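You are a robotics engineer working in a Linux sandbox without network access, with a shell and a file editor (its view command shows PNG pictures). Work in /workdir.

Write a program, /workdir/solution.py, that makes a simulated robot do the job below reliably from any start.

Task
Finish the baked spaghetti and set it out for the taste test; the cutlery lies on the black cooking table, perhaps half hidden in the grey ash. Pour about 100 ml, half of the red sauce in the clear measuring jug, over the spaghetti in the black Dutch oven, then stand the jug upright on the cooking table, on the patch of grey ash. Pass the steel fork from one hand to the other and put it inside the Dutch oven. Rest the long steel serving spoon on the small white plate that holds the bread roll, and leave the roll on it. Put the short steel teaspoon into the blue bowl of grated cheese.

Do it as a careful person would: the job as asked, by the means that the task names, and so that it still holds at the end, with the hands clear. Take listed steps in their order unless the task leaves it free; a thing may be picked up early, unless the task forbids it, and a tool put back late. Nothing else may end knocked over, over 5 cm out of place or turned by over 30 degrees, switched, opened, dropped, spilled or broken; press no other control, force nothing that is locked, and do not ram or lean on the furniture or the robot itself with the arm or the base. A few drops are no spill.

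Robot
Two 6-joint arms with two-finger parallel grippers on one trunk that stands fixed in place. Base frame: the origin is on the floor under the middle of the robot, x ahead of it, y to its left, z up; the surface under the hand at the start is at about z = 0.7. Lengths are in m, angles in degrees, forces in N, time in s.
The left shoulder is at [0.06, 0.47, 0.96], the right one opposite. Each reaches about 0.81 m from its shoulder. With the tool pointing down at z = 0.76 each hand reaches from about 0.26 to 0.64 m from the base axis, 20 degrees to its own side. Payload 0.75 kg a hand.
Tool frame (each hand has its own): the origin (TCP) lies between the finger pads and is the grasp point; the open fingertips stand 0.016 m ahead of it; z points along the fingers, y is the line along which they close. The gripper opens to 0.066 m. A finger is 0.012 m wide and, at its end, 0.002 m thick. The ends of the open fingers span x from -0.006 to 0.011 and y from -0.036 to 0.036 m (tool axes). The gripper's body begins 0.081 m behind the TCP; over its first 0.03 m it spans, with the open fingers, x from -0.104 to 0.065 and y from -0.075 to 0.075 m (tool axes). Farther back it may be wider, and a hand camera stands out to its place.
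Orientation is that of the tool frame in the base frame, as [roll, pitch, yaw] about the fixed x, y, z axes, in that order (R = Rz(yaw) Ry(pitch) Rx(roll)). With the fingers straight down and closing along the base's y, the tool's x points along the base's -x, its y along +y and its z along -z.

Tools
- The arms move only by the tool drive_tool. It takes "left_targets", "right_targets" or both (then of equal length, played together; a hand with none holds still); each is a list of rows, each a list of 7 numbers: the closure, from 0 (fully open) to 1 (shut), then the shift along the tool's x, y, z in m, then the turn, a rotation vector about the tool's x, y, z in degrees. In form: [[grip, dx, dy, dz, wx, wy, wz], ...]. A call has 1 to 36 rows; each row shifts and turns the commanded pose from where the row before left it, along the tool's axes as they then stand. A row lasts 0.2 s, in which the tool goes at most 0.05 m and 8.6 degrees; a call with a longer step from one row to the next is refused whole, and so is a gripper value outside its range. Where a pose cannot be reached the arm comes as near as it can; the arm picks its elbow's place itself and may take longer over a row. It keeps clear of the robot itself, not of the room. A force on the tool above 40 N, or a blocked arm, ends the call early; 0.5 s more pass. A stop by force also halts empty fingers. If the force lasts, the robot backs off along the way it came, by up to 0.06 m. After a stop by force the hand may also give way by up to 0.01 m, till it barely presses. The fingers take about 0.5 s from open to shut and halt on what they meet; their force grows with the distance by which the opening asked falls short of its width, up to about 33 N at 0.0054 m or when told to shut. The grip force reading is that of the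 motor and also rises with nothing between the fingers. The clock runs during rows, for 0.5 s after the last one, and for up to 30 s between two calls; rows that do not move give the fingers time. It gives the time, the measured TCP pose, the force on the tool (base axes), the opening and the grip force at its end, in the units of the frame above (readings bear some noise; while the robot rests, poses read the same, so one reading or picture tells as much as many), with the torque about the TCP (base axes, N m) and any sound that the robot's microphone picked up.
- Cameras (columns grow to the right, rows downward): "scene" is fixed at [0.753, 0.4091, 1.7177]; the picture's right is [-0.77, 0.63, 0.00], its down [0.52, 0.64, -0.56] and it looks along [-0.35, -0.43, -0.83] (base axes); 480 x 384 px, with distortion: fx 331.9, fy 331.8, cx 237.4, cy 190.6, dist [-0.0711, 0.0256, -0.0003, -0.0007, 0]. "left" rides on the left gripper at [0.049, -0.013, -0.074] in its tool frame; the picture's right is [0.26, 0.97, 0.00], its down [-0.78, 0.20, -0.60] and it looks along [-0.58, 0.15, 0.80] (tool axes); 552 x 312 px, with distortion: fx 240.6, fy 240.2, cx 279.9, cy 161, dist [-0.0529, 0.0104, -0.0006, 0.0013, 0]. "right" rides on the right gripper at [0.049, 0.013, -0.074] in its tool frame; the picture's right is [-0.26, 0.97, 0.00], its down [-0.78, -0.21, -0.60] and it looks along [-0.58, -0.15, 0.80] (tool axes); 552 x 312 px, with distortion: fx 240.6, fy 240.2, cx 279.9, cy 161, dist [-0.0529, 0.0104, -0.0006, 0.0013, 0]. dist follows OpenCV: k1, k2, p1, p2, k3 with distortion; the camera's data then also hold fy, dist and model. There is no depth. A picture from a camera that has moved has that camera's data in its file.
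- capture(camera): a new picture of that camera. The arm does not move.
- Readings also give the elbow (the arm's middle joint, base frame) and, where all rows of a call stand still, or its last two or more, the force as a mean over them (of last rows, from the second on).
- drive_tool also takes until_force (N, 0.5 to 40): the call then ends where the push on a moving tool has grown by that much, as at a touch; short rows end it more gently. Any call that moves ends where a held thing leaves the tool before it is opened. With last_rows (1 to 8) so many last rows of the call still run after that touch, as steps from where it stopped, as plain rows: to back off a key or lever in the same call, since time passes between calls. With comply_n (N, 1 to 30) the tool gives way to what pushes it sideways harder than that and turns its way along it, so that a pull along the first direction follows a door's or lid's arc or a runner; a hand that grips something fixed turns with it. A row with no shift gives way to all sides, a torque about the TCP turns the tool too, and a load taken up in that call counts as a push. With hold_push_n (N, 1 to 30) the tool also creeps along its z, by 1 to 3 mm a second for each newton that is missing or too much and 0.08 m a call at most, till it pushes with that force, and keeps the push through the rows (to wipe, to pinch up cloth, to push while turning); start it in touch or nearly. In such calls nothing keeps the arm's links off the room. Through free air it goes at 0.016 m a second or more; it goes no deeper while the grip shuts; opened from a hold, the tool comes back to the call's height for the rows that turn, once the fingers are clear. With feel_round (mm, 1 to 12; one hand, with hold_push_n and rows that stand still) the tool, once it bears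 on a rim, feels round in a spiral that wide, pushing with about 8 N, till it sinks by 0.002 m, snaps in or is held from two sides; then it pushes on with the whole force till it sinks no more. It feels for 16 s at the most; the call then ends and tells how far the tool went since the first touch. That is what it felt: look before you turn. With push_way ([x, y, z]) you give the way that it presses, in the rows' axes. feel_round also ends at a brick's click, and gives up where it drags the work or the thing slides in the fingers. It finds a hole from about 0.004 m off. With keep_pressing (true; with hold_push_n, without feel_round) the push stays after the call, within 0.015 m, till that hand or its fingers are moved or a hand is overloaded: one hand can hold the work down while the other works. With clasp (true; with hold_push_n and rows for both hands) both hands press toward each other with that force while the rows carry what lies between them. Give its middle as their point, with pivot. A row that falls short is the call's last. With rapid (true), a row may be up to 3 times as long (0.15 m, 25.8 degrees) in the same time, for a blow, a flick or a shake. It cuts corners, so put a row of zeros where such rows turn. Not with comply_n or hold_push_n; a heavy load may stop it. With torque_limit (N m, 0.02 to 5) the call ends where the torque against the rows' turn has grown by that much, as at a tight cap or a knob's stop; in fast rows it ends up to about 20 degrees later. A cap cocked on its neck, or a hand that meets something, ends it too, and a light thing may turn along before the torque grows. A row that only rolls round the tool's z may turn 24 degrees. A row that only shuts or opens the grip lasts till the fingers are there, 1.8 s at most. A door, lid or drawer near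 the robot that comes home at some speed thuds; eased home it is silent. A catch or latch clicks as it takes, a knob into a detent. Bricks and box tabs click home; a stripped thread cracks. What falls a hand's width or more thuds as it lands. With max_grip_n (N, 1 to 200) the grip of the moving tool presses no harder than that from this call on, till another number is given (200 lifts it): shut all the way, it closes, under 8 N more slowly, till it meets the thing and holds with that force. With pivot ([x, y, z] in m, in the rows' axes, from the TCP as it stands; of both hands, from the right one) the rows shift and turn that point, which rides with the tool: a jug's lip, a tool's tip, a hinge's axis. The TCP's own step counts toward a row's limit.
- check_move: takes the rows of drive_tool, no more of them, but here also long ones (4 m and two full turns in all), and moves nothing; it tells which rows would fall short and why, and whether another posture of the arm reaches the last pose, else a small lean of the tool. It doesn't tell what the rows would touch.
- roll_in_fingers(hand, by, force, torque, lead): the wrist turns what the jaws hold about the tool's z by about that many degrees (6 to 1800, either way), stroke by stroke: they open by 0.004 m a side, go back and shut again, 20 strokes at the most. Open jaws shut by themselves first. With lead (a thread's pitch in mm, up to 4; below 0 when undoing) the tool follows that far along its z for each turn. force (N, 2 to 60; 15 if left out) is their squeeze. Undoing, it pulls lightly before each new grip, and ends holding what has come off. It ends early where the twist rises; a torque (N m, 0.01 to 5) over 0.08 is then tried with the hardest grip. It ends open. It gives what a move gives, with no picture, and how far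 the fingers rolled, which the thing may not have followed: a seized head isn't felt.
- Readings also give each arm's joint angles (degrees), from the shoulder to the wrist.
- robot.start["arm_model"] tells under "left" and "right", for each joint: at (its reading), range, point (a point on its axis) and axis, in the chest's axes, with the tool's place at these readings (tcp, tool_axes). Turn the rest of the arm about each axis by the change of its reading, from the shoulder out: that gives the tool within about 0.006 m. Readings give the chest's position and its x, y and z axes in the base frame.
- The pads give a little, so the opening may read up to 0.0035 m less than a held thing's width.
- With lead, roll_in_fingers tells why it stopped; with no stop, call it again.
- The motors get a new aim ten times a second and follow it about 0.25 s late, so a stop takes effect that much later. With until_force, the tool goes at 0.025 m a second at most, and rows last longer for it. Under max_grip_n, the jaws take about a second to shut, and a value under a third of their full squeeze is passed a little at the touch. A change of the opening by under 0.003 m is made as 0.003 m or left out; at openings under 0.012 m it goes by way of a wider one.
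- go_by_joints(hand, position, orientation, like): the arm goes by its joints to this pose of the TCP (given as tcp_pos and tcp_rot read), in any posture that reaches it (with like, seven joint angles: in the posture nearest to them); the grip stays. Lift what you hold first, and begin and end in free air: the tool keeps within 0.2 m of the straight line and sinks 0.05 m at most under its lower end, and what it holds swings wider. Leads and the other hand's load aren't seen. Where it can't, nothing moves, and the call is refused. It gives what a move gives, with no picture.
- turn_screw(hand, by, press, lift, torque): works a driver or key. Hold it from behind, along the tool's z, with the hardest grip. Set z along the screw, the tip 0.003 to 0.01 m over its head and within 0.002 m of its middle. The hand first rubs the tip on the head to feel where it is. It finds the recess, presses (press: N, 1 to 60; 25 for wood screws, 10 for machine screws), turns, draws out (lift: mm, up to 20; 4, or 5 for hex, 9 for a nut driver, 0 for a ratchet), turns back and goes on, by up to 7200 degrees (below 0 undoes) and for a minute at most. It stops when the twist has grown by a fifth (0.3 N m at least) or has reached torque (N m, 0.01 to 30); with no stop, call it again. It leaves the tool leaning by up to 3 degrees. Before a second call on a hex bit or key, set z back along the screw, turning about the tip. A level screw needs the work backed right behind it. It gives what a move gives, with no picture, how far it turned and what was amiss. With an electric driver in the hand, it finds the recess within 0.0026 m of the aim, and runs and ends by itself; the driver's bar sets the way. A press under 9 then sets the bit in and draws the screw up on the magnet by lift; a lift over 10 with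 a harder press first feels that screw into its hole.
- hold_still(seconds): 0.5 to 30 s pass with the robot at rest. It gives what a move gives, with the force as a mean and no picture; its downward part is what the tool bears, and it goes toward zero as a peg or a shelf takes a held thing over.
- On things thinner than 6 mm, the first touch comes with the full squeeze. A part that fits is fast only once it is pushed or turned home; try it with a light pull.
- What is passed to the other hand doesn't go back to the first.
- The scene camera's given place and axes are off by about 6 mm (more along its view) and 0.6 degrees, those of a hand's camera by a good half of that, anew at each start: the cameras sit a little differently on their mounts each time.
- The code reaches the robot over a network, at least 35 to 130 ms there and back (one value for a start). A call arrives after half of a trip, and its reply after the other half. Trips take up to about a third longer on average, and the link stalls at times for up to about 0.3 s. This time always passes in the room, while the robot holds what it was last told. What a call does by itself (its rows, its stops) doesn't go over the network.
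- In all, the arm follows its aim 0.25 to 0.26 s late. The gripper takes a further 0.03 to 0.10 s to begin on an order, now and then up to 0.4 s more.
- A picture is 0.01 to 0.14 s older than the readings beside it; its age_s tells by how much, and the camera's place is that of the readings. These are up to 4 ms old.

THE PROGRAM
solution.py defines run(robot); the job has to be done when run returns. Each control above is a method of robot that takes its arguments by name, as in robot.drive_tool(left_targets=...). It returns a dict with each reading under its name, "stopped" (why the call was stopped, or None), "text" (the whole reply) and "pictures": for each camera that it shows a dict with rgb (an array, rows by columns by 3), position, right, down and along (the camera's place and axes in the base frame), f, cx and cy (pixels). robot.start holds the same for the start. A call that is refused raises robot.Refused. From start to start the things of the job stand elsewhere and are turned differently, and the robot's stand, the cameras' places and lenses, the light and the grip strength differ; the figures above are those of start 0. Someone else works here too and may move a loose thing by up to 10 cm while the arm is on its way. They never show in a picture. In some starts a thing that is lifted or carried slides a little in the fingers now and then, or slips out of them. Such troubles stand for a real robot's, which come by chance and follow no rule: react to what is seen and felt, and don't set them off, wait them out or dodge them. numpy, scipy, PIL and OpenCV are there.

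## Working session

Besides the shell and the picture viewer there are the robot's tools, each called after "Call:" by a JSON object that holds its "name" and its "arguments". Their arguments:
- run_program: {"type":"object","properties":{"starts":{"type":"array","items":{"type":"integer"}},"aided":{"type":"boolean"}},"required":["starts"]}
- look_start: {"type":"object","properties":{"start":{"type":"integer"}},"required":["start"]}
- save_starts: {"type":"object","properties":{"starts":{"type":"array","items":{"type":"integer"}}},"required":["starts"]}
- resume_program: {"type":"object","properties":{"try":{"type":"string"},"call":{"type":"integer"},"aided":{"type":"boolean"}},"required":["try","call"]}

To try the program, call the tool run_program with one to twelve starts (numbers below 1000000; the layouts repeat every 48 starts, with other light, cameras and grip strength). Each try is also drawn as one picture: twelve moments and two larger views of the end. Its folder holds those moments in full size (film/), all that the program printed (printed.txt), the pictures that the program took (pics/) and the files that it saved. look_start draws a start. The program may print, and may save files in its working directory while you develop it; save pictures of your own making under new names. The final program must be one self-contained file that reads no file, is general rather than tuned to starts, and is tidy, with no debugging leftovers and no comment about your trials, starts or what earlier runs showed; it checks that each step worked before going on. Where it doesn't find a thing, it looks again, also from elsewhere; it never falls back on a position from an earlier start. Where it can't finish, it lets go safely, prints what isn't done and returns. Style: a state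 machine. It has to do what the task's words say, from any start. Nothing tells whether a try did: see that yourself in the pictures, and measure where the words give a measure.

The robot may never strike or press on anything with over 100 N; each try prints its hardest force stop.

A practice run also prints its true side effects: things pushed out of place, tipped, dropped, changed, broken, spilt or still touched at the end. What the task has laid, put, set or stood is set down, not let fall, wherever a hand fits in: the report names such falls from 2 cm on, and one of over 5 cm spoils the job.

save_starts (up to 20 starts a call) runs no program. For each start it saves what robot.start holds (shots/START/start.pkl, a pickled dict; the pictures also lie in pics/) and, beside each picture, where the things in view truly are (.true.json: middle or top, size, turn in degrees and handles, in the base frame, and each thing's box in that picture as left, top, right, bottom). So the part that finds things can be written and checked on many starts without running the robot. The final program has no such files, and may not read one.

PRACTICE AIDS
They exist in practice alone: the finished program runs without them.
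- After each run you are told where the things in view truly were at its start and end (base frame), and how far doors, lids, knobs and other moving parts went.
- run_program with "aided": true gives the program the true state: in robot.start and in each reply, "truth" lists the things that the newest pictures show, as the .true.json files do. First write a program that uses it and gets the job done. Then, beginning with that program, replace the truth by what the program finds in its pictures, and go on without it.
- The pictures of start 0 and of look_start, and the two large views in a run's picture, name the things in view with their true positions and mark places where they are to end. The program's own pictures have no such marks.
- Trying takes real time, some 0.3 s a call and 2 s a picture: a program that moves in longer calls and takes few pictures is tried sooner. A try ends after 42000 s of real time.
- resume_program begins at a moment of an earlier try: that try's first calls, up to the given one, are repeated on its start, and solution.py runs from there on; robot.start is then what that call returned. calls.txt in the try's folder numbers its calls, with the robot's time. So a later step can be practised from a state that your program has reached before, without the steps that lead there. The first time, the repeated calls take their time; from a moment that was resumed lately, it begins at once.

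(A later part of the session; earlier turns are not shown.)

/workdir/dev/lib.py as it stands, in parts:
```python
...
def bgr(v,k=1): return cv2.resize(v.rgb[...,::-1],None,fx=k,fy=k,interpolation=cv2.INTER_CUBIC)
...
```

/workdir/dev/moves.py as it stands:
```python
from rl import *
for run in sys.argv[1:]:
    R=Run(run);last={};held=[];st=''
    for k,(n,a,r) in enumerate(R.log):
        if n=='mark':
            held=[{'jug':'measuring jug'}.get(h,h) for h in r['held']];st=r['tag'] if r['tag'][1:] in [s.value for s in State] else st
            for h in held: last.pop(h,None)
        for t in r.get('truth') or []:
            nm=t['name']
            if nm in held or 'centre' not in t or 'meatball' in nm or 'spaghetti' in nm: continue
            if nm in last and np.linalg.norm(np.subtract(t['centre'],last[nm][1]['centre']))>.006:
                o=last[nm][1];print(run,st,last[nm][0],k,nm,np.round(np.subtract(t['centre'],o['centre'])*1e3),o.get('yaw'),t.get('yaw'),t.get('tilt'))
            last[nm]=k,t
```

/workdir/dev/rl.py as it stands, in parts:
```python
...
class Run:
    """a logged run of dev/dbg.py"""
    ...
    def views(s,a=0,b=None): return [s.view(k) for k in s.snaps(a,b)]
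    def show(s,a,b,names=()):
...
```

Call:
{"name": "run_program", "arguments": {"starts": [3,5,7,9,10,29,41,1,8,11,13,14], "aided": true}}

```text
start 3: the program ran to its end; ended at 486 s after 198 calls; force stops 0; side effects: none; picture: runs/022_start3/film.png
truly, at the start (base frame, m): measuring jug middle [0.315, -0.03, 0.772], turned 180.0 degrees; dutch oven middle [0.452, -0.331, 0.777], turned 165.0 degrees; cooking table coal spot top [0.45, 0.18, 0.7], turned -90.0 degrees; fork middle [0.425, 0.31, 0.711], turned 85.0 degrees; serving spoon middle [0.41, 0.11, 0.711], turned 0.0 degrees; bread plate middle [0.53, 0.0, 0.71], turned -90.0 degrees; teaspoon middle [0.303, 0.242, 0.707], turned 30.0 degrees; parmesan bowl middle [0.531, 0.299, 0.728], turned -92.0 degrees; cheesy meatball middle [0.376, -0.242, 0.787]; cheesy meatball middle [0.473, -0.204, 0.786]; baked spaghetti serving middle [0.385, -0.249, 0.766]; plain meatball middle [0.334, -0.296, 0.787]; baked spaghetti serving middle [0.476, -0.227, 0.768]; baked spaghetti serving middle [0.441, -0.288, 0.77]; baked spaghetti serving middle [0.344, -0.328, 0.765]; bread roll middle [0.53, 0.0, 0.73]
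truly, at the end (base frame, m): measuring jug middle [0.493, 0.199, 0.772], turned 0.0 degrees; dutch oven middle [0.452, -0.331, 0.777], turned 165.0 degrees; cooking table coal spot top [0.45, 0.18, 0.7], turned -90.0 degrees; fork middle [0.446, -0.367, 0.798], turned -177.0 degrees; serving spoon middle [0.47, -0.033, 0.723], turned -38.0 degrees; bread plate middle [0.529, -0.003, 0.71], turned -96.0 degrees; teaspoon middle [0.546, 0.327, 0.749], turned -119.0 degrees; parmesan bowl middle [0.531, 0.299, 0.728], turned -92.0 degrees; wire bail middle [0.425, -0.422, 0.835], turned to -0.0 degrees (shut 0.0, open 90.0); cheesy meatball middle [0.368, -0.426, 0.79]; baked spaghetti serving middle [0.37, -0.405, 0.763]; plain meatball middle [0.334, -0.296, 0.787]; baked spaghetti serving middle [0.426, -0.437, 0.768]; baked spaghetti serving middle [0.344, -0.328, 0.765]; baked spaghetti serving middle [0.405, -0.339, 0.767]; baked spaghetti serving middle [0.463, -0.374, 0.77]
truly, parts that move: wire bail turns from 0 (shut) to 90 (open) degrees: -0 at the start, -0 to -0 on the way, -0 at the end
The serving spoon was not found on the table.
POUR: the oven has been moved
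LAY_CUTLERY: the teaspoon is not where it was
The job is done.
su su maro taju po re po stju stju tafo pafo lacu lacu lacu re se lacu fi left 110 keep 108 real 789

start 5: the program ran to its end; ended at 339 s after 147 calls; force stops 0; side effects: none; picture: runs/022_start5/film.png
truly, at the start (base frame, m): measuring jug middle [0.315, -0.03, 0.772], turned 180.0 degrees; dutch oven middle [0.453, -0.396, 0.777], turned -85.0 degrees; cooking table coal spot top [0.45, 0.18, 0.7], turned -90.0 degrees; fork middle [0.36, 0.33, 0.711], turned 0.0 degrees; serving spoon middle [0.41, 0.11, 0.711], turned 0.0 degrees; bread plate middle [0.53, 0.0, 0.71], turned -90.0 degrees; teaspoon middle [0.315, 0.264, 0.707], turned -24.0 degrees; parmesan bowl middle [0.582, 0.35, 0.728], turned 176.0 degrees; cheesy meatball middle [0.386, -0.29, 0.801]; plain meatball middle [0.416, -0.265, 0.791]; cheesy meatball middle [0.448, -0.261, 0.799]; cheesy meatball middle [0.356, -0.307, 0.792]; baked spaghetti serving middle [0.398, -0.295, 0.768]; baked spaghetti serving middle [0.448, -0.284, 0.769]; baked spaghetti serving middle [0.359, -0.341, 0.765]; baked spaghetti serving middle [0.504, -0.298, 0.767]
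truly, at the end (base frame, m): measuring jug middle [0.475, 0.198, 0.772], turned -1.0 degrees; dutch oven middle [0.453, -0.396, 0.777], turned -85.0 degrees; cooking table coal spot top [0.45, 0.18, 0.7], turned -90.0 degrees; fork middle [0.346, -0.027, 0.702], turned 147.0 degrees; serving spoon middle [0.41, 0.11, 0.711], turned 0.0 degrees; bread plate middle [0.53, 0.0, 0.71], turned -90.0 degrees; teaspoon middle [0.362, 0.239, 0.707], turned 44.0 degrees; parmesan bowl middle [0.582, 0.35, 0.728], turned 176.0 degrees; cheesy meatball middle [0.327, -0.42, 0.786]; cheesy meatball middle [0.396, -0.499, 0.787]; baked spaghetti serving middle [0.347, -0.41, 0.768]; cheesy meatball middle [0.356, -0.307, 0.792]; baked spaghetti serving middle [0.4, -0.488, 0.766]; baked spaghetti serving middle [0.416, -0.421, 0.77]; cheesy meatball middle [0.386, -0.29, 0.801]; plain meatball middle [0.461, -0.519, 0.787]
truly, parts that move: wire bail turns from 0 (shut) to 90 (open) degrees: -0 at the start, -0 to -0 on the way, -0 at the end
STAND_JUG: the jug is not where it was
LAY_CUTLERY: there is no way to move the fork
LAY_CUTLERY: there is no way to move the fork
LAY_CUTLERY: there is no way to move the fork
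LAY_CUTLERY: there is no way to move the fork
LAY_CUTLERY: there is no way to move the fork
LAY_CUTLERY: there is no way to move the fork
LAY_CUTLERY: there is no way to move the fork
LAY_CUTLERY: there is no way to move the fork
LAY_CUTLERY: there is no way to move the fork
LAY_CUTLERY: there is no way to move the fork
LAY_CUTLERY: there is no way to move the fork
LAY_CUTLERY: there is no way to move the fork
Not done: placing the fork, placing the serving spoon, placing the teaspoon
su maro maro taju po stju stju re se stju tafo pafo lacu re lacu re lacu re lacu re lacu re lacu re lacu re lacu re lacu re lacu re lacu re lacu fi left 110 keep 108 real 613

start 7: the program ran to its end; ended at 508 s after 185 calls; force stops 0; side effects: none; picture: runs/022_start7/film.png
truly, at the start (base frame, m): measuring jug middle [0.315, -0.03, 0.772], turned 180.0 degrees; dutch oven middle [0.415, -0.359, 0.777], turned -13.0 degrees; cooking table coal spot top [0.45, 0.18, 0.7], turned -90.0 degrees; fork middle [0.33, 0.214, 0.711], turned 180.0 degrees; serving spoon middle [0.41, 0.11, 0.711], turned 0.0 degrees; bread plate middle [0.53, 0.0, 0.71], turned -90.0 degrees; teaspoon middle [0.389, 0.309, 0.707], turned -52.0 degrees; parmesan bowl middle [0.531, 0.289, 0.728], turned 88.0 degrees; wire bail middle [0.438, -0.267, 0.835], turned to -0.0 degrees (shut 0.0, open 90.0); baked spaghetti serving middle [0.382, -0.252, 0.769]; cheesy meatball middle [0.285, -0.322, 0.799]; baked spaghetti serving middle [0.337, -0.28, 0.767]; baked spaghetti serving middle [0.436, -0.252, 0.768]; plain meatball middle [0.279, -0.354, 0.791]; baked spaghetti serving middle [0.307, -0.329, 0.769]; cheesy meatball middle [0.495, -0.26, 0.79]
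truly, at the end (base frame, m): measuring jug middle [0.452, 0.189, 0.775], turned 21.0 degrees; dutch oven middle [0.415, -0.359, 0.777], turned -13.0 degrees; fork middle [0.329, 0.214, 0.711], turned -180.0 degrees; serving spoon middle [0.41, 0.11, 0.711], turned 0.0 degrees; bread plate middle [0.53, 0.0, 0.71], turned -90.0 degrees; parmesan bowl middle [0.531, 0.289, 0.728], turned 88.0 degrees; cheesy meatball middle [0.293, -0.39, 0.801]; cheesy meatball middle [0.3, -0.424, 0.792]; plain meatball middle [0.279, -0.354, 0.791]; cheesy meatball middle [0.285, -0.322, 0.799]; cheesy meatball middle [0.399, -0.487, 0.786]; baked spaghetti serving middle [0.333, -0.432, 0.765]; baked spaghetti serving middle [0.302, -0.381, 0.768]; baked spaghetti serving middle [0.372, -0.372, 0.771]; baked spaghetti serving middle [0.395, -0.465, 0.768]; baked spaghetti serving middle [0.307, -0.329, 0.769]
truly, parts that move: wire bail turns from 0 (shut) to 90 (open) degrees: -0 at the start, -0 to -0 on the way, -0 at the end
The serving spoon was not found on the table.
The serving spoon was not found on the table.
TAKE_FORK: the fork is not where it was
TAKE_FORK: the fork is not where it was
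TAKE_FORK: there is no way to move the fork
TAKE_FORK: there is no way to move the fork
TAKE_FORK: there is no way to move the fork
TAKE_FORK: there is no way to move the fork
TAKE_FORK: there is no way to move the fork
TAKE_FORK: there is no way to move the fork
TAKE_FORK: there is no way to move the fork
TAKE_FORK: there is no way to move the fork
TAKE_FORK: there is no way to move the fork
TAKE_FORK: there is no way to move the fork
Not done: passing the fork, placing the fork, placing the serving spoon, placing the teaspoon
su su maro taju po stju stju tafo re se tafo re se tafo re tafo re tafo re tafo re tafo re tafo re tafo re tafo re tafo re tafo re fi left 100 keep 99 real 815

start 9: the program ran to its end; ended at 420 s after 191 calls; force stops 0; side effects: serving spoon tipped; bread plate was pushed out of place; bread roll was pushed out of place; picture: runs/022_start9/film.png
truly, at the start (base frame, m): measuring jug middle [0.376, -0.052, 0.772], turned -177.0 degrees; dutch oven middle [0.458, -0.394, 0.777], turned -179.0 degrees; cooking table coal spot top [0.5, 0.13, 0.7], turned -90.0 degrees; fork middle [0.427, 0.3, 0.711], turned 11.0 degrees; serving spoon middle [0.46, 0.06, 0.711], turned 0.0 degrees; bread plate middle [0.58, -0.05, 0.71], turned -90.0 degrees; teaspoon middle [0.398, 0.138, 0.707], turned 11.0 degrees; parmesan bowl middle [0.628, 0.302, 0.728], turned -77.0 degrees; cheesy meatball middle [0.442, -0.266, 0.786]; cheesy meatball middle [0.359, -0.331, 0.787]; baked spaghetti serving middle [0.37, -0.335, 0.766]; baked spaghetti serving middle [0.451, -0.287, 0.768]; plain meatball middle [0.335, -0.394, 0.787]; bread roll middle [0.58, -0.05, 0.73]; baked spaghetti serving middle [0.435, -0.356, 0.77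]
truly, at the end (base frame, m): measuring jug middle [0.533, 0.164, 0.772], turned -121.0 degrees; dutch oven middle [0.458, -0.394, 0.777], turned -179.0 degrees; cooking table coal spot top [0.5, 0.13, 0.7], turned -90.0 degrees; fork middle [0.458, -0.396, 0.796], turned 178.0 degrees; serving spoon middle [0.367, -0.036, 0.71], turned -32.0 degrees; bread plate middle [0.609, 0.044, 0.71], turned 112.0 degrees; teaspoon middle [0.605, 0.327, 0.75], turned -46.0 degrees; parmesan bowl middle [0.628, 0.302, 0.728], turned -77.0 degrees; wire bail middle [0.458, -0.489, 0.835], turned to -0.0 degrees (shut 0.0, open 90.0); plain meatball middle [0.335, -0.394, 0.787]; cheesy meatball middle [0.405, -0.509, 0.79]; baked spaghetti serving middle [0.353, -0.422, 0.765]; cheesy meatball middle [0.359, -0.331, 0.787]; baked spaghetti serving middle [0.401, -0.488, 0.763]; baked spaghetti serving middle [0.415, -0.415, 0.767]; baked spaghetti serving middle [0.37, -0.335, 0.766]
truly, parts that move: wire bail turns from 0 (shut) to 90 (open) degrees: -0 at the start, -0 to -0 on the way, -0 at the end
LAY_CUTLERY: the serving spoon is not seen where it was put
The serving spoon was not found on the table.
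Not done: placing the serving spoon
su maro taju po stju stju tafo pafo lacu lacu lacu re se lacu fi left 109 keep 108 real 718

start 10: the program ran to its end; ended at 363 s after 154 calls; force stops 0; side effects: none; picture: runs/022_start10/film.png
truly, at the start (base frame, m): measuring jug middle [0.366, 0.042, 0.772], turned 179.0 degrees; dutch oven middle [0.502, -0.236, 0.777], turned 4.0 degrees; cooking table coal spot top [0.5, 0.23, 0.7], turned -90.0 degrees; fork middle [0.374, 0.401, 0.711], turned -42.0 degrees; serving spoon middle [0.46, 0.16, 0.711], turned 0.0 degrees; bread plate middle [0.58, 0.05, 0.71], turned -90.0 degrees; teaspoon middle [0.381, 0.26, 0.707], turned 166.0 degrees; parmesan bowl middle [0.575, 0.384, 0.728], turned -27.0 degrees; wire bail middle [0.497, -0.141, 0.835], turned to -0.0 degrees (shut 0.0, open 90.0); cheesy meatball middle [0.367, -0.239, 0.799]; baked spaghetti serving middle [0.439, -0.143, 0.769]; baked spaghetti serving middle [0.404, -0.183, 0.767]; plain meatball middle [0.37, -0.272, 0.791]; baked spaghetti serving middle [0.491, -0.127, 0.768]; baked spaghetti serving middle [0.39, -0.24, 0.769]; baked spaghetti serving middle [0.477, -0.199, 0.77]
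truly, at the end (base frame, m): measuring jug middle [0.552, 0.268, 0.772], turned 0.0 degrees; dutch oven middle [0.502, -0.236, 0.777], turned 4.0 degrees; cooking table coal spot top [0.5, 0.23, 0.7], turned -90.0 degrees; fork middle [0.497, -0.234, 0.796], turned 179.0 degrees; serving spoon middle [0.51, 0.048, 0.722], turned -63.0 degrees; bread plate middle [0.577, 0.048, 0.71], turned -94.0 degrees; teaspoon middle [0.59, 0.356, 0.75], turned 120.0 degrees; parmesan bowl middle [0.575, 0.384, 0.728], turned -27.0 degrees; cheesy meatball middle [0.395, -0.301, 0.801]; cheesy meatball middle [0.411, -0.332, 0.792]; plain meatball middle [0.37, -0.272, 0.791]; cheesy meatball middle [0.367, -0.239, 0.799]; baked spaghetti serving middle [0.445, -0.329, 0.765]; baked spaghetti serving middle [0.4, -0.29, 0.768]; cheesy meatball middle [0.525, -0.363, 0.786]
truly, parts that move: wire bail turns from 0 (shut) to 90 (open) degrees: -0 at the start, -0 to -0 on the way, -0 at the end
The job is done.
su maro taju po stju stju tafo pafo lacu lacu lacu fi left 109 keep 107 real 653

start 29: the program ran to its end; ended at 436 s after 186 calls; force stops 0; side effects: none; picture: runs/022_start29/film.png
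truly, at the start (base frame, m): measuring jug middle [0.315, 0.02, 0.772], turned 180.0 degrees; dutch oven middle [0.384, -0.304, 0.777], turned -89.0 degrees; cooking table coal spot top [0.45, 0.23, 0.7], turned -90.0 degrees; fork middle [0.374, 0.415, 0.711], turned 147.0 degrees; serving spoon middle [0.41, 0.16, 0.711], turned 0.0 degrees; bread plate middle [0.53, 0.05, 0.71], turned -90.0 degrees; teaspoon middle [0.314, 0.276, 0.707], turned 168.0 degrees; parmesan bowl middle [0.566, 0.281, 0.728], turned -10.0 degrees; cheesy meatball middle [0.325, -0.193, 0.801]; plain meatball middle [0.356, -0.171, 0.791]; cheesy meatball middle [0.389, -0.169, 0.799]; cheesy meatball middle [0.294, -0.208, 0.792]; baked spaghetti serving middle [0.336, -0.199, 0.768]; baked spaghetti serving middle [0.387, -0.192, 0.769]; baked spaghetti serving middle [0.294, -0.242, 0.765]; baked spaghetti serving middle [0.442, -0.209, 0.767]
truly, at the end (base frame, m): measuring jug middle [0.423, 0.311, 0.772], turned 23.0 degrees; dutch oven middle [0.384, -0.304, 0.777], turned -89.0 degrees; cooking table coal spot top [0.45, 0.23, 0.7], turned -90.0 degrees; fork middle [0.422, -0.307, 0.795], turned -1.0 degrees; serving spoon middle [0.466, 0.055, 0.723], turned 61.0 degrees; bread plate middle [0.53, 0.05, 0.71], turned -90.0 degrees; teaspoon middle [0.548, 0.249, 0.751], turned 59.0 degrees; parmesan bowl middle [0.566, 0.281, 0.728], turned -10.0 degrees; cheesy meatball middle [0.32, -0.402, 0.787]; plain meatball middle [0.383, -0.427, 0.787]; cheesy meatball middle [0.256, -0.319, 0.786]; baked spaghetti serving middle [0.324, -0.392, 0.766]; baked spaghetti serving middle [0.346, -0.326, 0.77]; baked spaghetti serving middle [0.411, -0.409, 0.765]; wire bail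 middle [0.479, -0.305, 0.835], turned to -0.0 degrees (shut 0.0, open 90.0); baked spaghetti serving middle [0.277, -0.31, 0.768]
truly, parts that move: wire bail turns from 0 (shut) to 90 (open) degrees: -0 at the start, -0 to -0 on the way, -0 at the end
STAND_JUG: the jug is not where it was
LAY_CUTLERY: the oven has been moved
The job is done.
su maro maro taju po stju stju re se stju tafo pafo lacu re lacu lacu lacu fi left 111 keep 109 real 712

start 41: the program ran to its end; ended at 776 s after 321 calls; force stops 0; side effects: none; picture: runs/022_start41/film.png
truly, at the start (base frame, m): measuring jug middle [0.349, -0.006, 0.772], turned 87.0 degrees; dutch oven middle [0.436, -0.39, 0.777], turned 23.0 degrees; cooking table coal spot top [0.45, 0.18, 0.7], turned -90.0 degrees; fork middle [0.355, 0.343, 0.711], turned 5.0 degrees; serving spoon middle [0.387, 0.139, 0.711], turned -175.0 degrees; bread plate middle [0.53, 0.0, 0.71], turned -90.0 degrees; teaspoon middle [0.4, 0.256, 0.707], turned 159.0 degrees; parmesan bowl middle [0.573, 0.328, 0.728], turned 83.0 degrees; wire bail middle [0.401, -0.302, 0.835], turned to -0.0 degrees (shut 0.0, open 90.0); cheesy meatball middle [0.443, -0.263, 0.79]; baked spaghetti serving middle [0.39, -0.291, 0.768]; baked spaghetti serving middle [0.347, -0.322, 0.769]; baked spaghetti serving middle [0.454, -0.281, 0.763]; baked spaghetti serving middle [0.4, -0.363, 0.77]; baked spaghetti serving middle [0.326, -0.372, 0.767]; bread roll middle [0.53, 0.0, 0.73]
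truly, at the end (base frame, m): measuring jug middle [0.478, 0.218, 0.772], turned 3.0 degrees; dutch oven middle [0.436, -0.39, 0.777], turned 23.0 degrees; cooking table coal spot top [0.45, 0.18, 0.7], turned -90.0 degrees; fork middle [0.433, -0.391, 0.794], turned -177.0 degrees; serving spoon middle [0.478, -0.039, 0.723], turned 99.0 degrees; bread plate middle [0.529, -0.003, 0.71], turned -95.0 degrees; teaspoon middle [0.325, 0.246, 0.707], turned -149.0 degrees; parmesan bowl middle [0.573, 0.328, 0.728], turned 83.0 degrees; cheesy meatball middle [0.309, -0.436, 0.799]; cheesy meatball middle [0.356, -0.486, 0.801]; plain meatball middle [0.323, -0.466, 0.791]; cheesy meatball middle [0.381, -0.51, 0.792]; wire bail middle [0.401, -0.302, 0.835], turned to -0.0 degrees (shut 0.0, open 90.0); baked spaghetti serving middle [0.331, -0.429, 0.769]; baked spaghetti serving middle [0.357, -0.474, 0.768]; baked spaghetti serving middle [0.326, -0.372, 0.767]
truly, parts that move: wire bail turns from 0 (shut) to 90 (open) degrees: -0 at the start, -0 to -0 on the way, -0 at the end
LAY_CUTLERY: the bowl is not where it was
SEEK: the bowl was not found
SURVEY: the bowl was not found
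SURVEY: the jug was not found
SURVEY: the jug was not found
Not done: placing the teaspoon
su maro maro taju taju po stju stju tafo pafo lacu lacu lacu re se re su re su re su re fi left 109 keep 107 real 1307

start 1: the program ran to its end; ended at 435 s after 205 calls; force stops 0; side effects: none; picture: runs/022_start1/film.png
truly, at the start (base frame, m): measuring jug middle [0.315, -0.03, 0.772], turned 180.0 degrees; dutch oven middle [0.453, -0.32, 0.777], turned -13.0 degrees; cooking table coal spot top [0.45, 0.18, 0.7], turned -90.0 degrees; fork middle [0.325, 0.357, 0.711], turned -18.0 degrees; serving spoon middle [0.482, 0.125, 0.711], turned 179.0 degrees; bread plate middle [0.53, 0.0, 0.71], turned -90.0 degrees; teaspoon middle [0.309, 0.205, 0.707], turned 178.0 degrees; parmesan bowl middle [0.584, 0.226, 0.728], turned -89.0 degrees; cheesy meatball middle [0.324, -0.282, 0.799]; wire bail middle [0.477, -0.228, 0.835], turned to -0.0 degrees (shut 0.0, open 90.0); baked spaghetti serving middle [0.376, -0.24, 0.767]; baked spaghetti serving middle [0.422, -0.213, 0.769]; plain meatball middle [0.317, -0.314, 0.791]; baked spaghetti serving middle [0.345, -0.289, 0.769]; baked spaghetti serving middle [0.476, -0.213, 0.768]; cheesy meatball middle [0.331, -0.349, 0.801]
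truly, at the end (base frame, m): measuring jug middle [0.443, 0.193, 0.772], turned -32.0 degrees; dutch oven middle [0.453, -0.32, 0.777], turned -13.0 degrees; cooking table coal spot top [0.45, 0.18, 0.7], turned -90.0 degrees; fork middle [0.447, -0.315, 0.797], turned 178.0 degrees; serving spoon middle [0.467, -0.011, 0.723], turned 74.0 degrees; bread plate middle [0.53, 0.0, 0.71], turned -90.0 degrees; teaspoon middle [0.561, 0.248, 0.749], turned -45.0 degrees; parmesan bowl middle [0.584, 0.226, 0.728], turned -89.0 degrees; cheesy meatball middle [0.331, -0.349, 0.801]; cheesy meatball middle [0.337, -0.383, 0.792]; plain meatball middle [0.317, -0.314, 0.791]; cheesy meatball middle [0.436, -0.448, 0.786]; baked spaghetti serving middle [0.37, -0.392, 0.765]; cheesy meatball middle [0.324, -0.282, 0.799]; baked spaghetti serving middle [0.34, -0.34, 0.768]; baked spaghetti serving middle [0.432, -0.425, 0.768]
truly, parts that move: wire bail turns from 0 (shut) to 90 (open) degrees: -0 at the start, -0 to -0 on the way, -0 at the end
TAKE_JUG: the jug is not where it was
The job is done.
su maro maro maro taju re se taju po stju stju tafo pafo lacu lacu lacu lacu fi left 110 keep 108 real 791

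start 8: the program ran to its end; ended at 296 s after 124 calls; force stops 0; side effects: none; picture: runs/022_start8/film.png
truly, at the start (base frame, m): measuring jug middle [0.379, -0.01, 0.772], turned -78.0 degrees; dutch oven middle [0.498, -0.37, 0.777], turned -4.0 degrees; cooking table coal spot top [0.5, 0.13, 0.7], turned -90.0 degrees; fork middle [0.419, 0.325, 0.711], turned 14.0 degrees; serving spoon middle [0.428, 0.14, 0.711], turned 176.0 degrees; bread plate middle [0.58, -0.05, 0.71], turned -90.0 degrees; teaspoon middle [0.386, 0.244, 0.707], turned -9.0 degrees; parmesan bowl middle [0.601, 0.32, 0.728], turned 176.0 degrees; wire bail middle [0.507, -0.275, 0.835], turned to -0.0 degrees (shut 0.0, open 90.0); baked spaghetti serving middle [0.45, -0.269, 0.769]; cheesy meatball middle [0.364, -0.353, 0.799]; baked spaghetti serving middle [0.409, -0.303, 0.767]; baked spaghetti serving middle [0.503, -0.261, 0.768]; baked spaghetti serving middle [0.387, -0.357, 0.769]; cheesy meatball middle [0.562, -0.261, 0.79]; plain meatball middle [0.362, -0.385, 0.791]
truly, at the end (base frame, m): measuring jug middle [0.545, 0.134, 0.772], turned -123.0 degrees; dutch oven middle [0.498, -0.37, 0.777], turned -4.0 degrees; cooking table coal spot top [0.5, 0.13, 0.7], turned -90.0 degrees; fork middle [0.374, -0.022, 0.702], turned 121.0 degrees; serving spoon middle [0.461, 0.038, 0.711], turned 90.0 degrees; bread plate middle [0.58, -0.05, 0.71], turned -90.0 degrees; teaspoon middle [0.386, 0.244, 0.707], turned -9.0 degrees; parmesan bowl middle [0.601, 0.32, 0.728], turned 176.0 degrees; cheesy meatball middle [0.382, -0.419, 0.801]; cheesy meatball middle [0.394, -0.451, 0.792]; plain meatball middle [0.362, -0.385, 0.791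]; cheesy meatball middle [0.364, -0.353, 0.799]; baked spaghetti serving middle [0.389, -0.408, 0.768]; baked spaghetti serving middle [0.428, -0.454, 0.765]; baked spaghetti serving middle [0.387, -0.357, 0.769]; baked spaghetti serving middle [0.457, -0.389, 0.771]
truly, parts that move: wire bail turns from 0 (shut) to 90 (open) degrees: -0 at the start, -0 to -0 on the way, -0 at the end
LAY_CUTLERY: there is no way to move the fork
LAY_CUTLERY: there is no way to move the fork
LAY_CUTLERY: there is no way to move the fork
LAY_CUTLERY: there is no way to move the fork
LAY_CUTLERY: there is no way to move the fork
LAY_CUTLERY: there is no way to move the fork
LAY_CUTLERY: there is no way to move the fork
LAY_CUTLERY: there is no way to move the fork
LAY_CUTLERY: there is no way to move the fork
LAY_CUTLERY: there is no way to move the fork
LAY_CUTLERY: there is no way to move the fork
LAY_CUTLERY: there is no way to move the fork
Not done: placing the fork, placing the serving spoon, placing the teaspoon
su maro maro taju po stju stju tafo pafo lacu re lacu re lacu re lacu re lacu re lacu re lacu re lacu re lacu re lacu re lacu re lacu re fi left 108 keep 106 real 566

start 11: the program ran to its end; ended at 323 s after 139 calls; force stops 0; side effects: none; picture: runs/022_start11/film.png
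truly, at the start (base frame, m): measuring jug middle [0.315, -0.03, 0.772], turned 180.0 degrees; dutch oven middle [0.42, -0.336, 0.777], turned 20.0 degrees; cooking table coal spot top [0.45, 0.18, 0.7], turned -90.0 degrees; fork middle [0.359, 0.349, 0.711], turned -162.0 degrees; serving spoon middle [0.442, 0.151, 0.711], turned 171.0 degrees; bread plate middle [0.53, 0.0, 0.71], turned -90.0 degrees; teaspoon middle [0.418, 0.273, 0.707], turned 3.0 degrees; parmesan bowl middle [0.592, 0.355, 0.728], turned 148.0 degrees; wire bail middle [0.39, -0.245, 0.835], turned to -0.0 degrees (shut 0.0, open 90.0); cheesy meatball middle [0.435, -0.21, 0.79]; baked spaghetti serving middle [0.381, -0.234, 0.768]; baked spaghetti serving middle [0.335, -0.263, 0.769]; baked spaghetti serving middle [0.445, -0.229, 0.763]; baked spaghetti serving middle [0.386, -0.307, 0.77]; baked spaghetti serving middle [0.312, -0.311, 0.767]; baked spaghetti serving middle [0.454, -0.302, 0.767]
truly, at the end (base frame, m): measuring jug middle [0.49, 0.21, 0.772], turned -30.0 degrees; dutch oven middle [0.42, -0.336, 0.777], turned 20.0 degrees; cooking table coal spot top [0.45, 0.18, 0.7], turned -90.0 degrees; fork middle [0.345, -0.021, 0.702], turned 150.0 degrees; serving spoon middle [0.442, 0.151, 0.711], turned 171.0 degrees; bread plate middle [0.53, 0.0, 0.71], turned -90.0 degrees; teaspoon middle [0.403, 0.283, 0.707], turned 16.0 degrees; parmesan bowl middle [0.592, 0.355, 0.728], turned 148.0 degrees; cheesy meatball middle [0.334, -0.427, 0.801]; cheesy meatball middle [0.291, -0.374, 0.799]; plain meatball middle [0.302, -0.405, 0.791]; cheesy meatball middle [0.357, -0.452, 0.792]; baked spaghetti serving middle [0.336, -0.414, 0.768]; baked spaghetti serving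 middle [0.313, -0.368, 0.769]; baked spaghetti serving middle [0.39, -0.441, 0.765]; wire bail middle [0.39, -0.245, 0.835], turned to -0.0 degrees (shut 0.0, open 90.0)
truly, parts that move: wire bail turns from 0 (shut) to 90 (open) degrees: -0 at the start, -0 to -0 on the way, -0 at the end
TAKE_JUG: the jug is not where it was
LAY_CUTLERY: there is no way to move the fork
LAY_CUTLERY: there is no way to move the fork
LAY_CUTLERY: there is no way to move the fork
LAY_CUTLERY: there is no way to move the fork
LAY_CUTLERY: there is no way to move the fork
LAY_CUTLERY: there is no way to move the fork
LAY_CUTLERY: there is no way to move the fork
LAY_CUTLERY: there is no way to move the fork
LAY_CUTLERY: there is no way to move the fork
LAY_CUTLERY: there is no way to move the fork
LAY_CUTLERY: there is no way to move the fork
LAY_CUTLERY: there is no way to move the fork
Not done: placing the fork, placing the serving spoon, placing the teaspoon
su maro maro taju re se taju po stju stju tafo pafo lacu re lacu re lacu re lacu re lacu re lacu re lacu re lacu re lacu re lacu re lacu re lacu fi left 109 keep 107 real 552

start 13: the program ran to its end; ended at 394 s after 181 calls; force stops 0; side effects: none; picture: runs/022_start13/film.png
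truly, at the start (base frame, m): measuring jug middle [0.275, -0.004, 0.772], turned 79.0 degrees; dutch oven middle [0.39, -0.323, 0.777], turned -83.0 degrees; cooking table coal spot top [0.4, 0.18, 0.7], turned -90.0 degrees; fork middle [0.31, 0.341, 0.711], turned -162.0 degrees; serving spoon middle [0.322, 0.164, 0.711], turned -176.0 degrees; bread plate middle [0.48, 0.0, 0.71], turned -90.0 degrees; teaspoon middle [0.274, 0.248, 0.707], turned 14.0 degrees; parmesan bowl middle [0.542, 0.242, 0.728], turned -113.0 degrees; cheesy meatball middle [0.381, -0.188, 0.799]; plain meatball middle [0.349, -0.193, 0.791]; cheesy meatball middle [0.32, -0.219, 0.801]; cheesy meatball middle [0.291, -0.236, 0.792]; baked spaghetti serving middle [0.382, -0.211, 0.769]; baked spaghetti serving middle [0.332, -0.224, 0.768]; baked spaghetti serving middle [0.439, -0.223, 0.767]; baked spaghetti serving middle [0.294, -0.27, 0.765]
truly, at the end (base frame, m): measuring jug middle [0.467, 0.147, 0.772], turned -28.0 degrees; dutch oven middle [0.39, -0.323, 0.777], turned -83.0 degrees; cooking table coal spot top [0.4, 0.18, 0.7], turned -90.0 degrees; fork middle [0.383, -0.32, 0.796], turned 180.0 degrees; serving spoon middle [0.434, -0.044, 0.723], turned 104.0 degrees; bread plate middle [0.48, 0.0, 0.71], turned -91.0 degrees; teaspoon middle [0.519, 0.266, 0.75], turned -45.0 degrees; parmesan bowl middle [0.542, 0.242, 0.728], turned -113.0 degrees; cheesy meatball middle [0.336, -0.427, 0.787]; cheesy meatball middle [0.264, -0.351, 0.786]; plain meatball middle [0.401, -0.446, 0.787]; baked spaghetti serving middle [0.339, -0.416, 0.766]; baked spaghetti serving middle [0.284, -0.34, 0.768]; baked spaghetti serving middle [0.354, -0.349, 0.77]; wire bail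 middle [0.485, -0.314, 0.835], turned to -0.0 degrees (shut 0.0, open 90.0); baked spaghetti serving middle [0.428, -0.425, 0.765]
truly, parts that move: wire bail turns from 0 (shut) to 90 (open) degrees: -0 at the start, -0 to -0 on the way, -0 at the end
MAKE_ROOM: the serving spoon has slipped out of the left hand
The job is done.
su maro re se maro maro taju po stju stju tafo pafo lacu lacu lacu fi left 99 keep 97 real 779

start 14: the program ran to its end; ended at 484 s after 217 calls; force stops 0; side effects: none; picture: runs/022_start14/film.png
truly, at the start (base frame, m): measuring jug middle [0.325, -0.025, 0.772], turned -27.0 degrees; dutch oven middle [0.439, -0.404, 0.777], turned -179.0 degrees; cooking table coal spot top [0.45, 0.18, 0.7], turned -90.0 degrees; fork middle [0.325, 0.327, 0.711], turned -170.0 degrees; serving spoon middle [0.397, 0.175, 0.711], turned -173.0 degrees; bread plate middle [0.53, 0.0, 0.71], turned -90.0 degrees; teaspoon middle [0.33, 0.265, 0.707], turned 0.0 degrees; parmesan bowl middle [0.532, 0.352, 0.728], turned 157.0 degrees; cheesy meatball middle [0.424, -0.276, 0.786]; cheesy meatball middle [0.341, -0.34, 0.787]; baked spaghetti serving middle [0.434, -0.297, 0.768]; baked spaghetti serving middle [0.352, -0.344, 0.766]; bread roll middle [0.53, 0.0, 0.73]; plain meatball middle [0.316, -0.402, 0.787]; baked spaghetti serving middle [0.417, -0.365, 0.77]
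truly, at the end (base frame, m): measuring jug middle [0.491, 0.195, 0.772], turned -1.0 degrees; dutch oven middle [0.439, -0.404, 0.777], turned -179.0 degrees; cooking table coal spot top [0.45, 0.18, 0.7], turned -90.0 degrees; fork middle [0.413, -0.425, 0.798], turned 81.0 degrees; serving spoon middle [0.493, -0.052, 0.723], turned 121.0 degrees; bread plate middle [0.53, 0.001, 0.71], turned -89.0 degrees; teaspoon middle [0.546, 0.323, 0.75], turned 120.0 degrees; parmesan bowl middle [0.532, 0.352, 0.728], turned 157.0 degrees; wire bail middle [0.438, -0.499, 0.835], turned to -0.0 degrees (shut 0.0, open 90.0); plain meatball middle [0.316, -0.402, 0.787]; cheesy meatball middle [0.385, -0.519, 0.79]; baked spaghetti serving middle [0.334, -0.431, 0.765]; cheesy meatball middle [0.341, -0.34, 0.787]; baked spaghetti serving middle [0.381, -0.498, 0.763]; baked spaghetti serving middle [0.396, -0.425, 0.767]; baked spaghetti serving middle [0.352, -0.344, 0.766]
truly, parts that move: wire bail turns from 0 (shut) to 90 (open) degrees: -0 at the start, -0 to -0 on the way, -0 at the end
MAKE_ROOM: the serving spoon is not where it was
POUR: the oven has been moved
LAY_CUTLERY: the oven is not where it was
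LAY_CUTLERY: the oven has been moved
LAY_CUTLERY: the oven is not where it was
LAY_CUTLERY: the oven has been moved
LAY_CUTLERY: the serving spoon has slipped out of the left hand
The job is done.
su maro re se maro maro taju po re po stju stju tafo pafo lacu re se lacu re lacu re se lacu re lacu lacu re se lacu lacu fi left 103 keep 102 real 891
```

```bash
cd /workdir && export OMP_NUM_THREADS=1 OPENBLAS_NUM_THREADS=1; sort -k2 -n /tmp/mon.txt | tail -2; head -1 /tmp/mon.txt; awk '$5>3' /tmp/mon.txt | tail -1; python3 dev/moves.py 022_start{3,5,7,9,10,29,41,1,8,11,13,14} | cut -c1-150
```

```text
23:04:46 2840 1144 2.89 25 3198 271
23:05:46 2901 1083 2.97 25 3269 295
22:55:58 355 3629 0.02 1 16 16
23:12:03 603 3381 0.25 4 305 258
022_start3 >lay_cutlery 273 276 teaspoon [ 53. -68.   0.] 30.0 38.0 18
022_start9 >lay_cutlery 259 260 bread plate [29. 94.  0.] -90.0 112.0 0
022_start9 >lay_cutlery 259 260 bread roll [-111.   53.    1.] None None None
022_start9 >lay_cutlery 260 264 bread roll [8. 5. 3.] None None None
022_start9 >lay_cutlery 264 265 bread roll [-16.  -3.  -5.] None None None
022_start10 >stand_jug 105 109 measuring jug [-8.  1.  3.] -179.0 173.0 3
022_start14 >make_room 37 40 serving spoon [66. 32.  0.] -173.0 -174.0 2
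```

View /workdir/runs/022_start9/film.png

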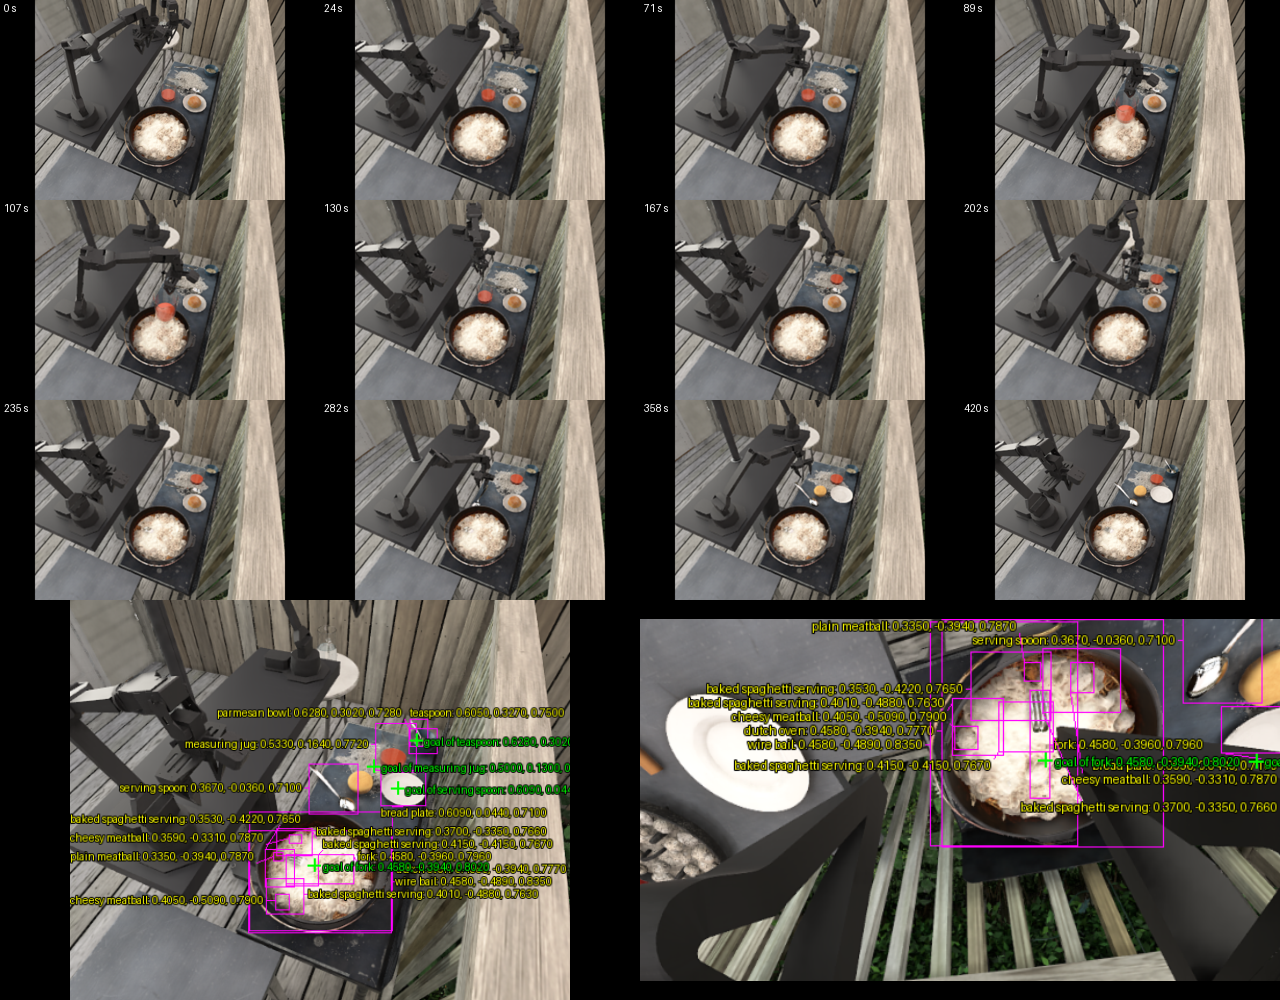

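```bash
cd /workdir && export OMP_NUM_THREADS=1 OPENBLAS_NUM_THREADS=1 && cat > dev/t53.py <<'EOF'
from rl import *
R=Run('022_start9');R.show(236,266,('serving spoon','bread plate','bread roll'))
V=[v for v in R.views(236,266)]
print([v.k for v in V])
ims=[bgr(v) for v in V[-6:]]
while len(ims)<6: ims.append(ims[0]*0)
cv2.imwrite('dev/v.png',np.vstack([np.hstack(ims[i:i+2]) for i in (0,2,4)]))
EOF
python3 dev/t53.py
```

```text
236 driv r 6 [349 -85 755] [4 5 4] 0.0276  
237 cap r 0 serving[346 -78 711]t17y-90.0 bread p[580 -50 710]t0y-90.0 bread r[580 -50 730]tNoneyNone
238 >confirm
239 <confirm
240 driv r 5 [347 -94 726] [4 6 4] 0.0276  
241 cap r 0 serving[346 -78 711]t17y-90.0 bread p[580 -50 710]t0y-90.0 bread r[580 -50 730]tNoneyNone
242 >confirm
243 <confirm
244 driv r 3 [349 -92 727] [-13 -20   5] 0.0276  
245 >grasp
246 driv r 1 [349 -91 727] [-13 -20   5] 0.0084  
247 <grasp
248 driv r 6 [350 -90 758] [13 19 -9] 0.0084  
249 <take
250 >put
251 driv r 36 [485 -31 902] [-21 -21  -5] 0.0084  
252 driv r 9 [521 -50 809] [6 5 6] 0.0084  
253 cap r 1 serving[517 -57 797]t14y76.0 bread p[580 -50 710]t0y-90.0 bread r[580 -50 730]tNoneyNone
254 >confirm
255 <confirm
256 driv r 7 [523 -50 753] [-23 -17   5] 0.0084  
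257 driv r 7 [523 -50 740] [4 3 4] 0.0084  
258 >let_go
259 driv r 1 [523 -50 740] [-16 -13   1] 0.0182  
260 driv r 8 [515 -74 810] [22 17 -7] 0.0182  
261 <let_go
262 <put
263 >verify
264 cap r 0 serving[367 -36 710]t179y-32.0 bread p[609  44 710]t0y112.0 bread r[477   8 734]tNoneyNone
265 driv r 22 [434 -14 874] [3 8 5] 0.0661  
[237, 241, 253, 264]
```

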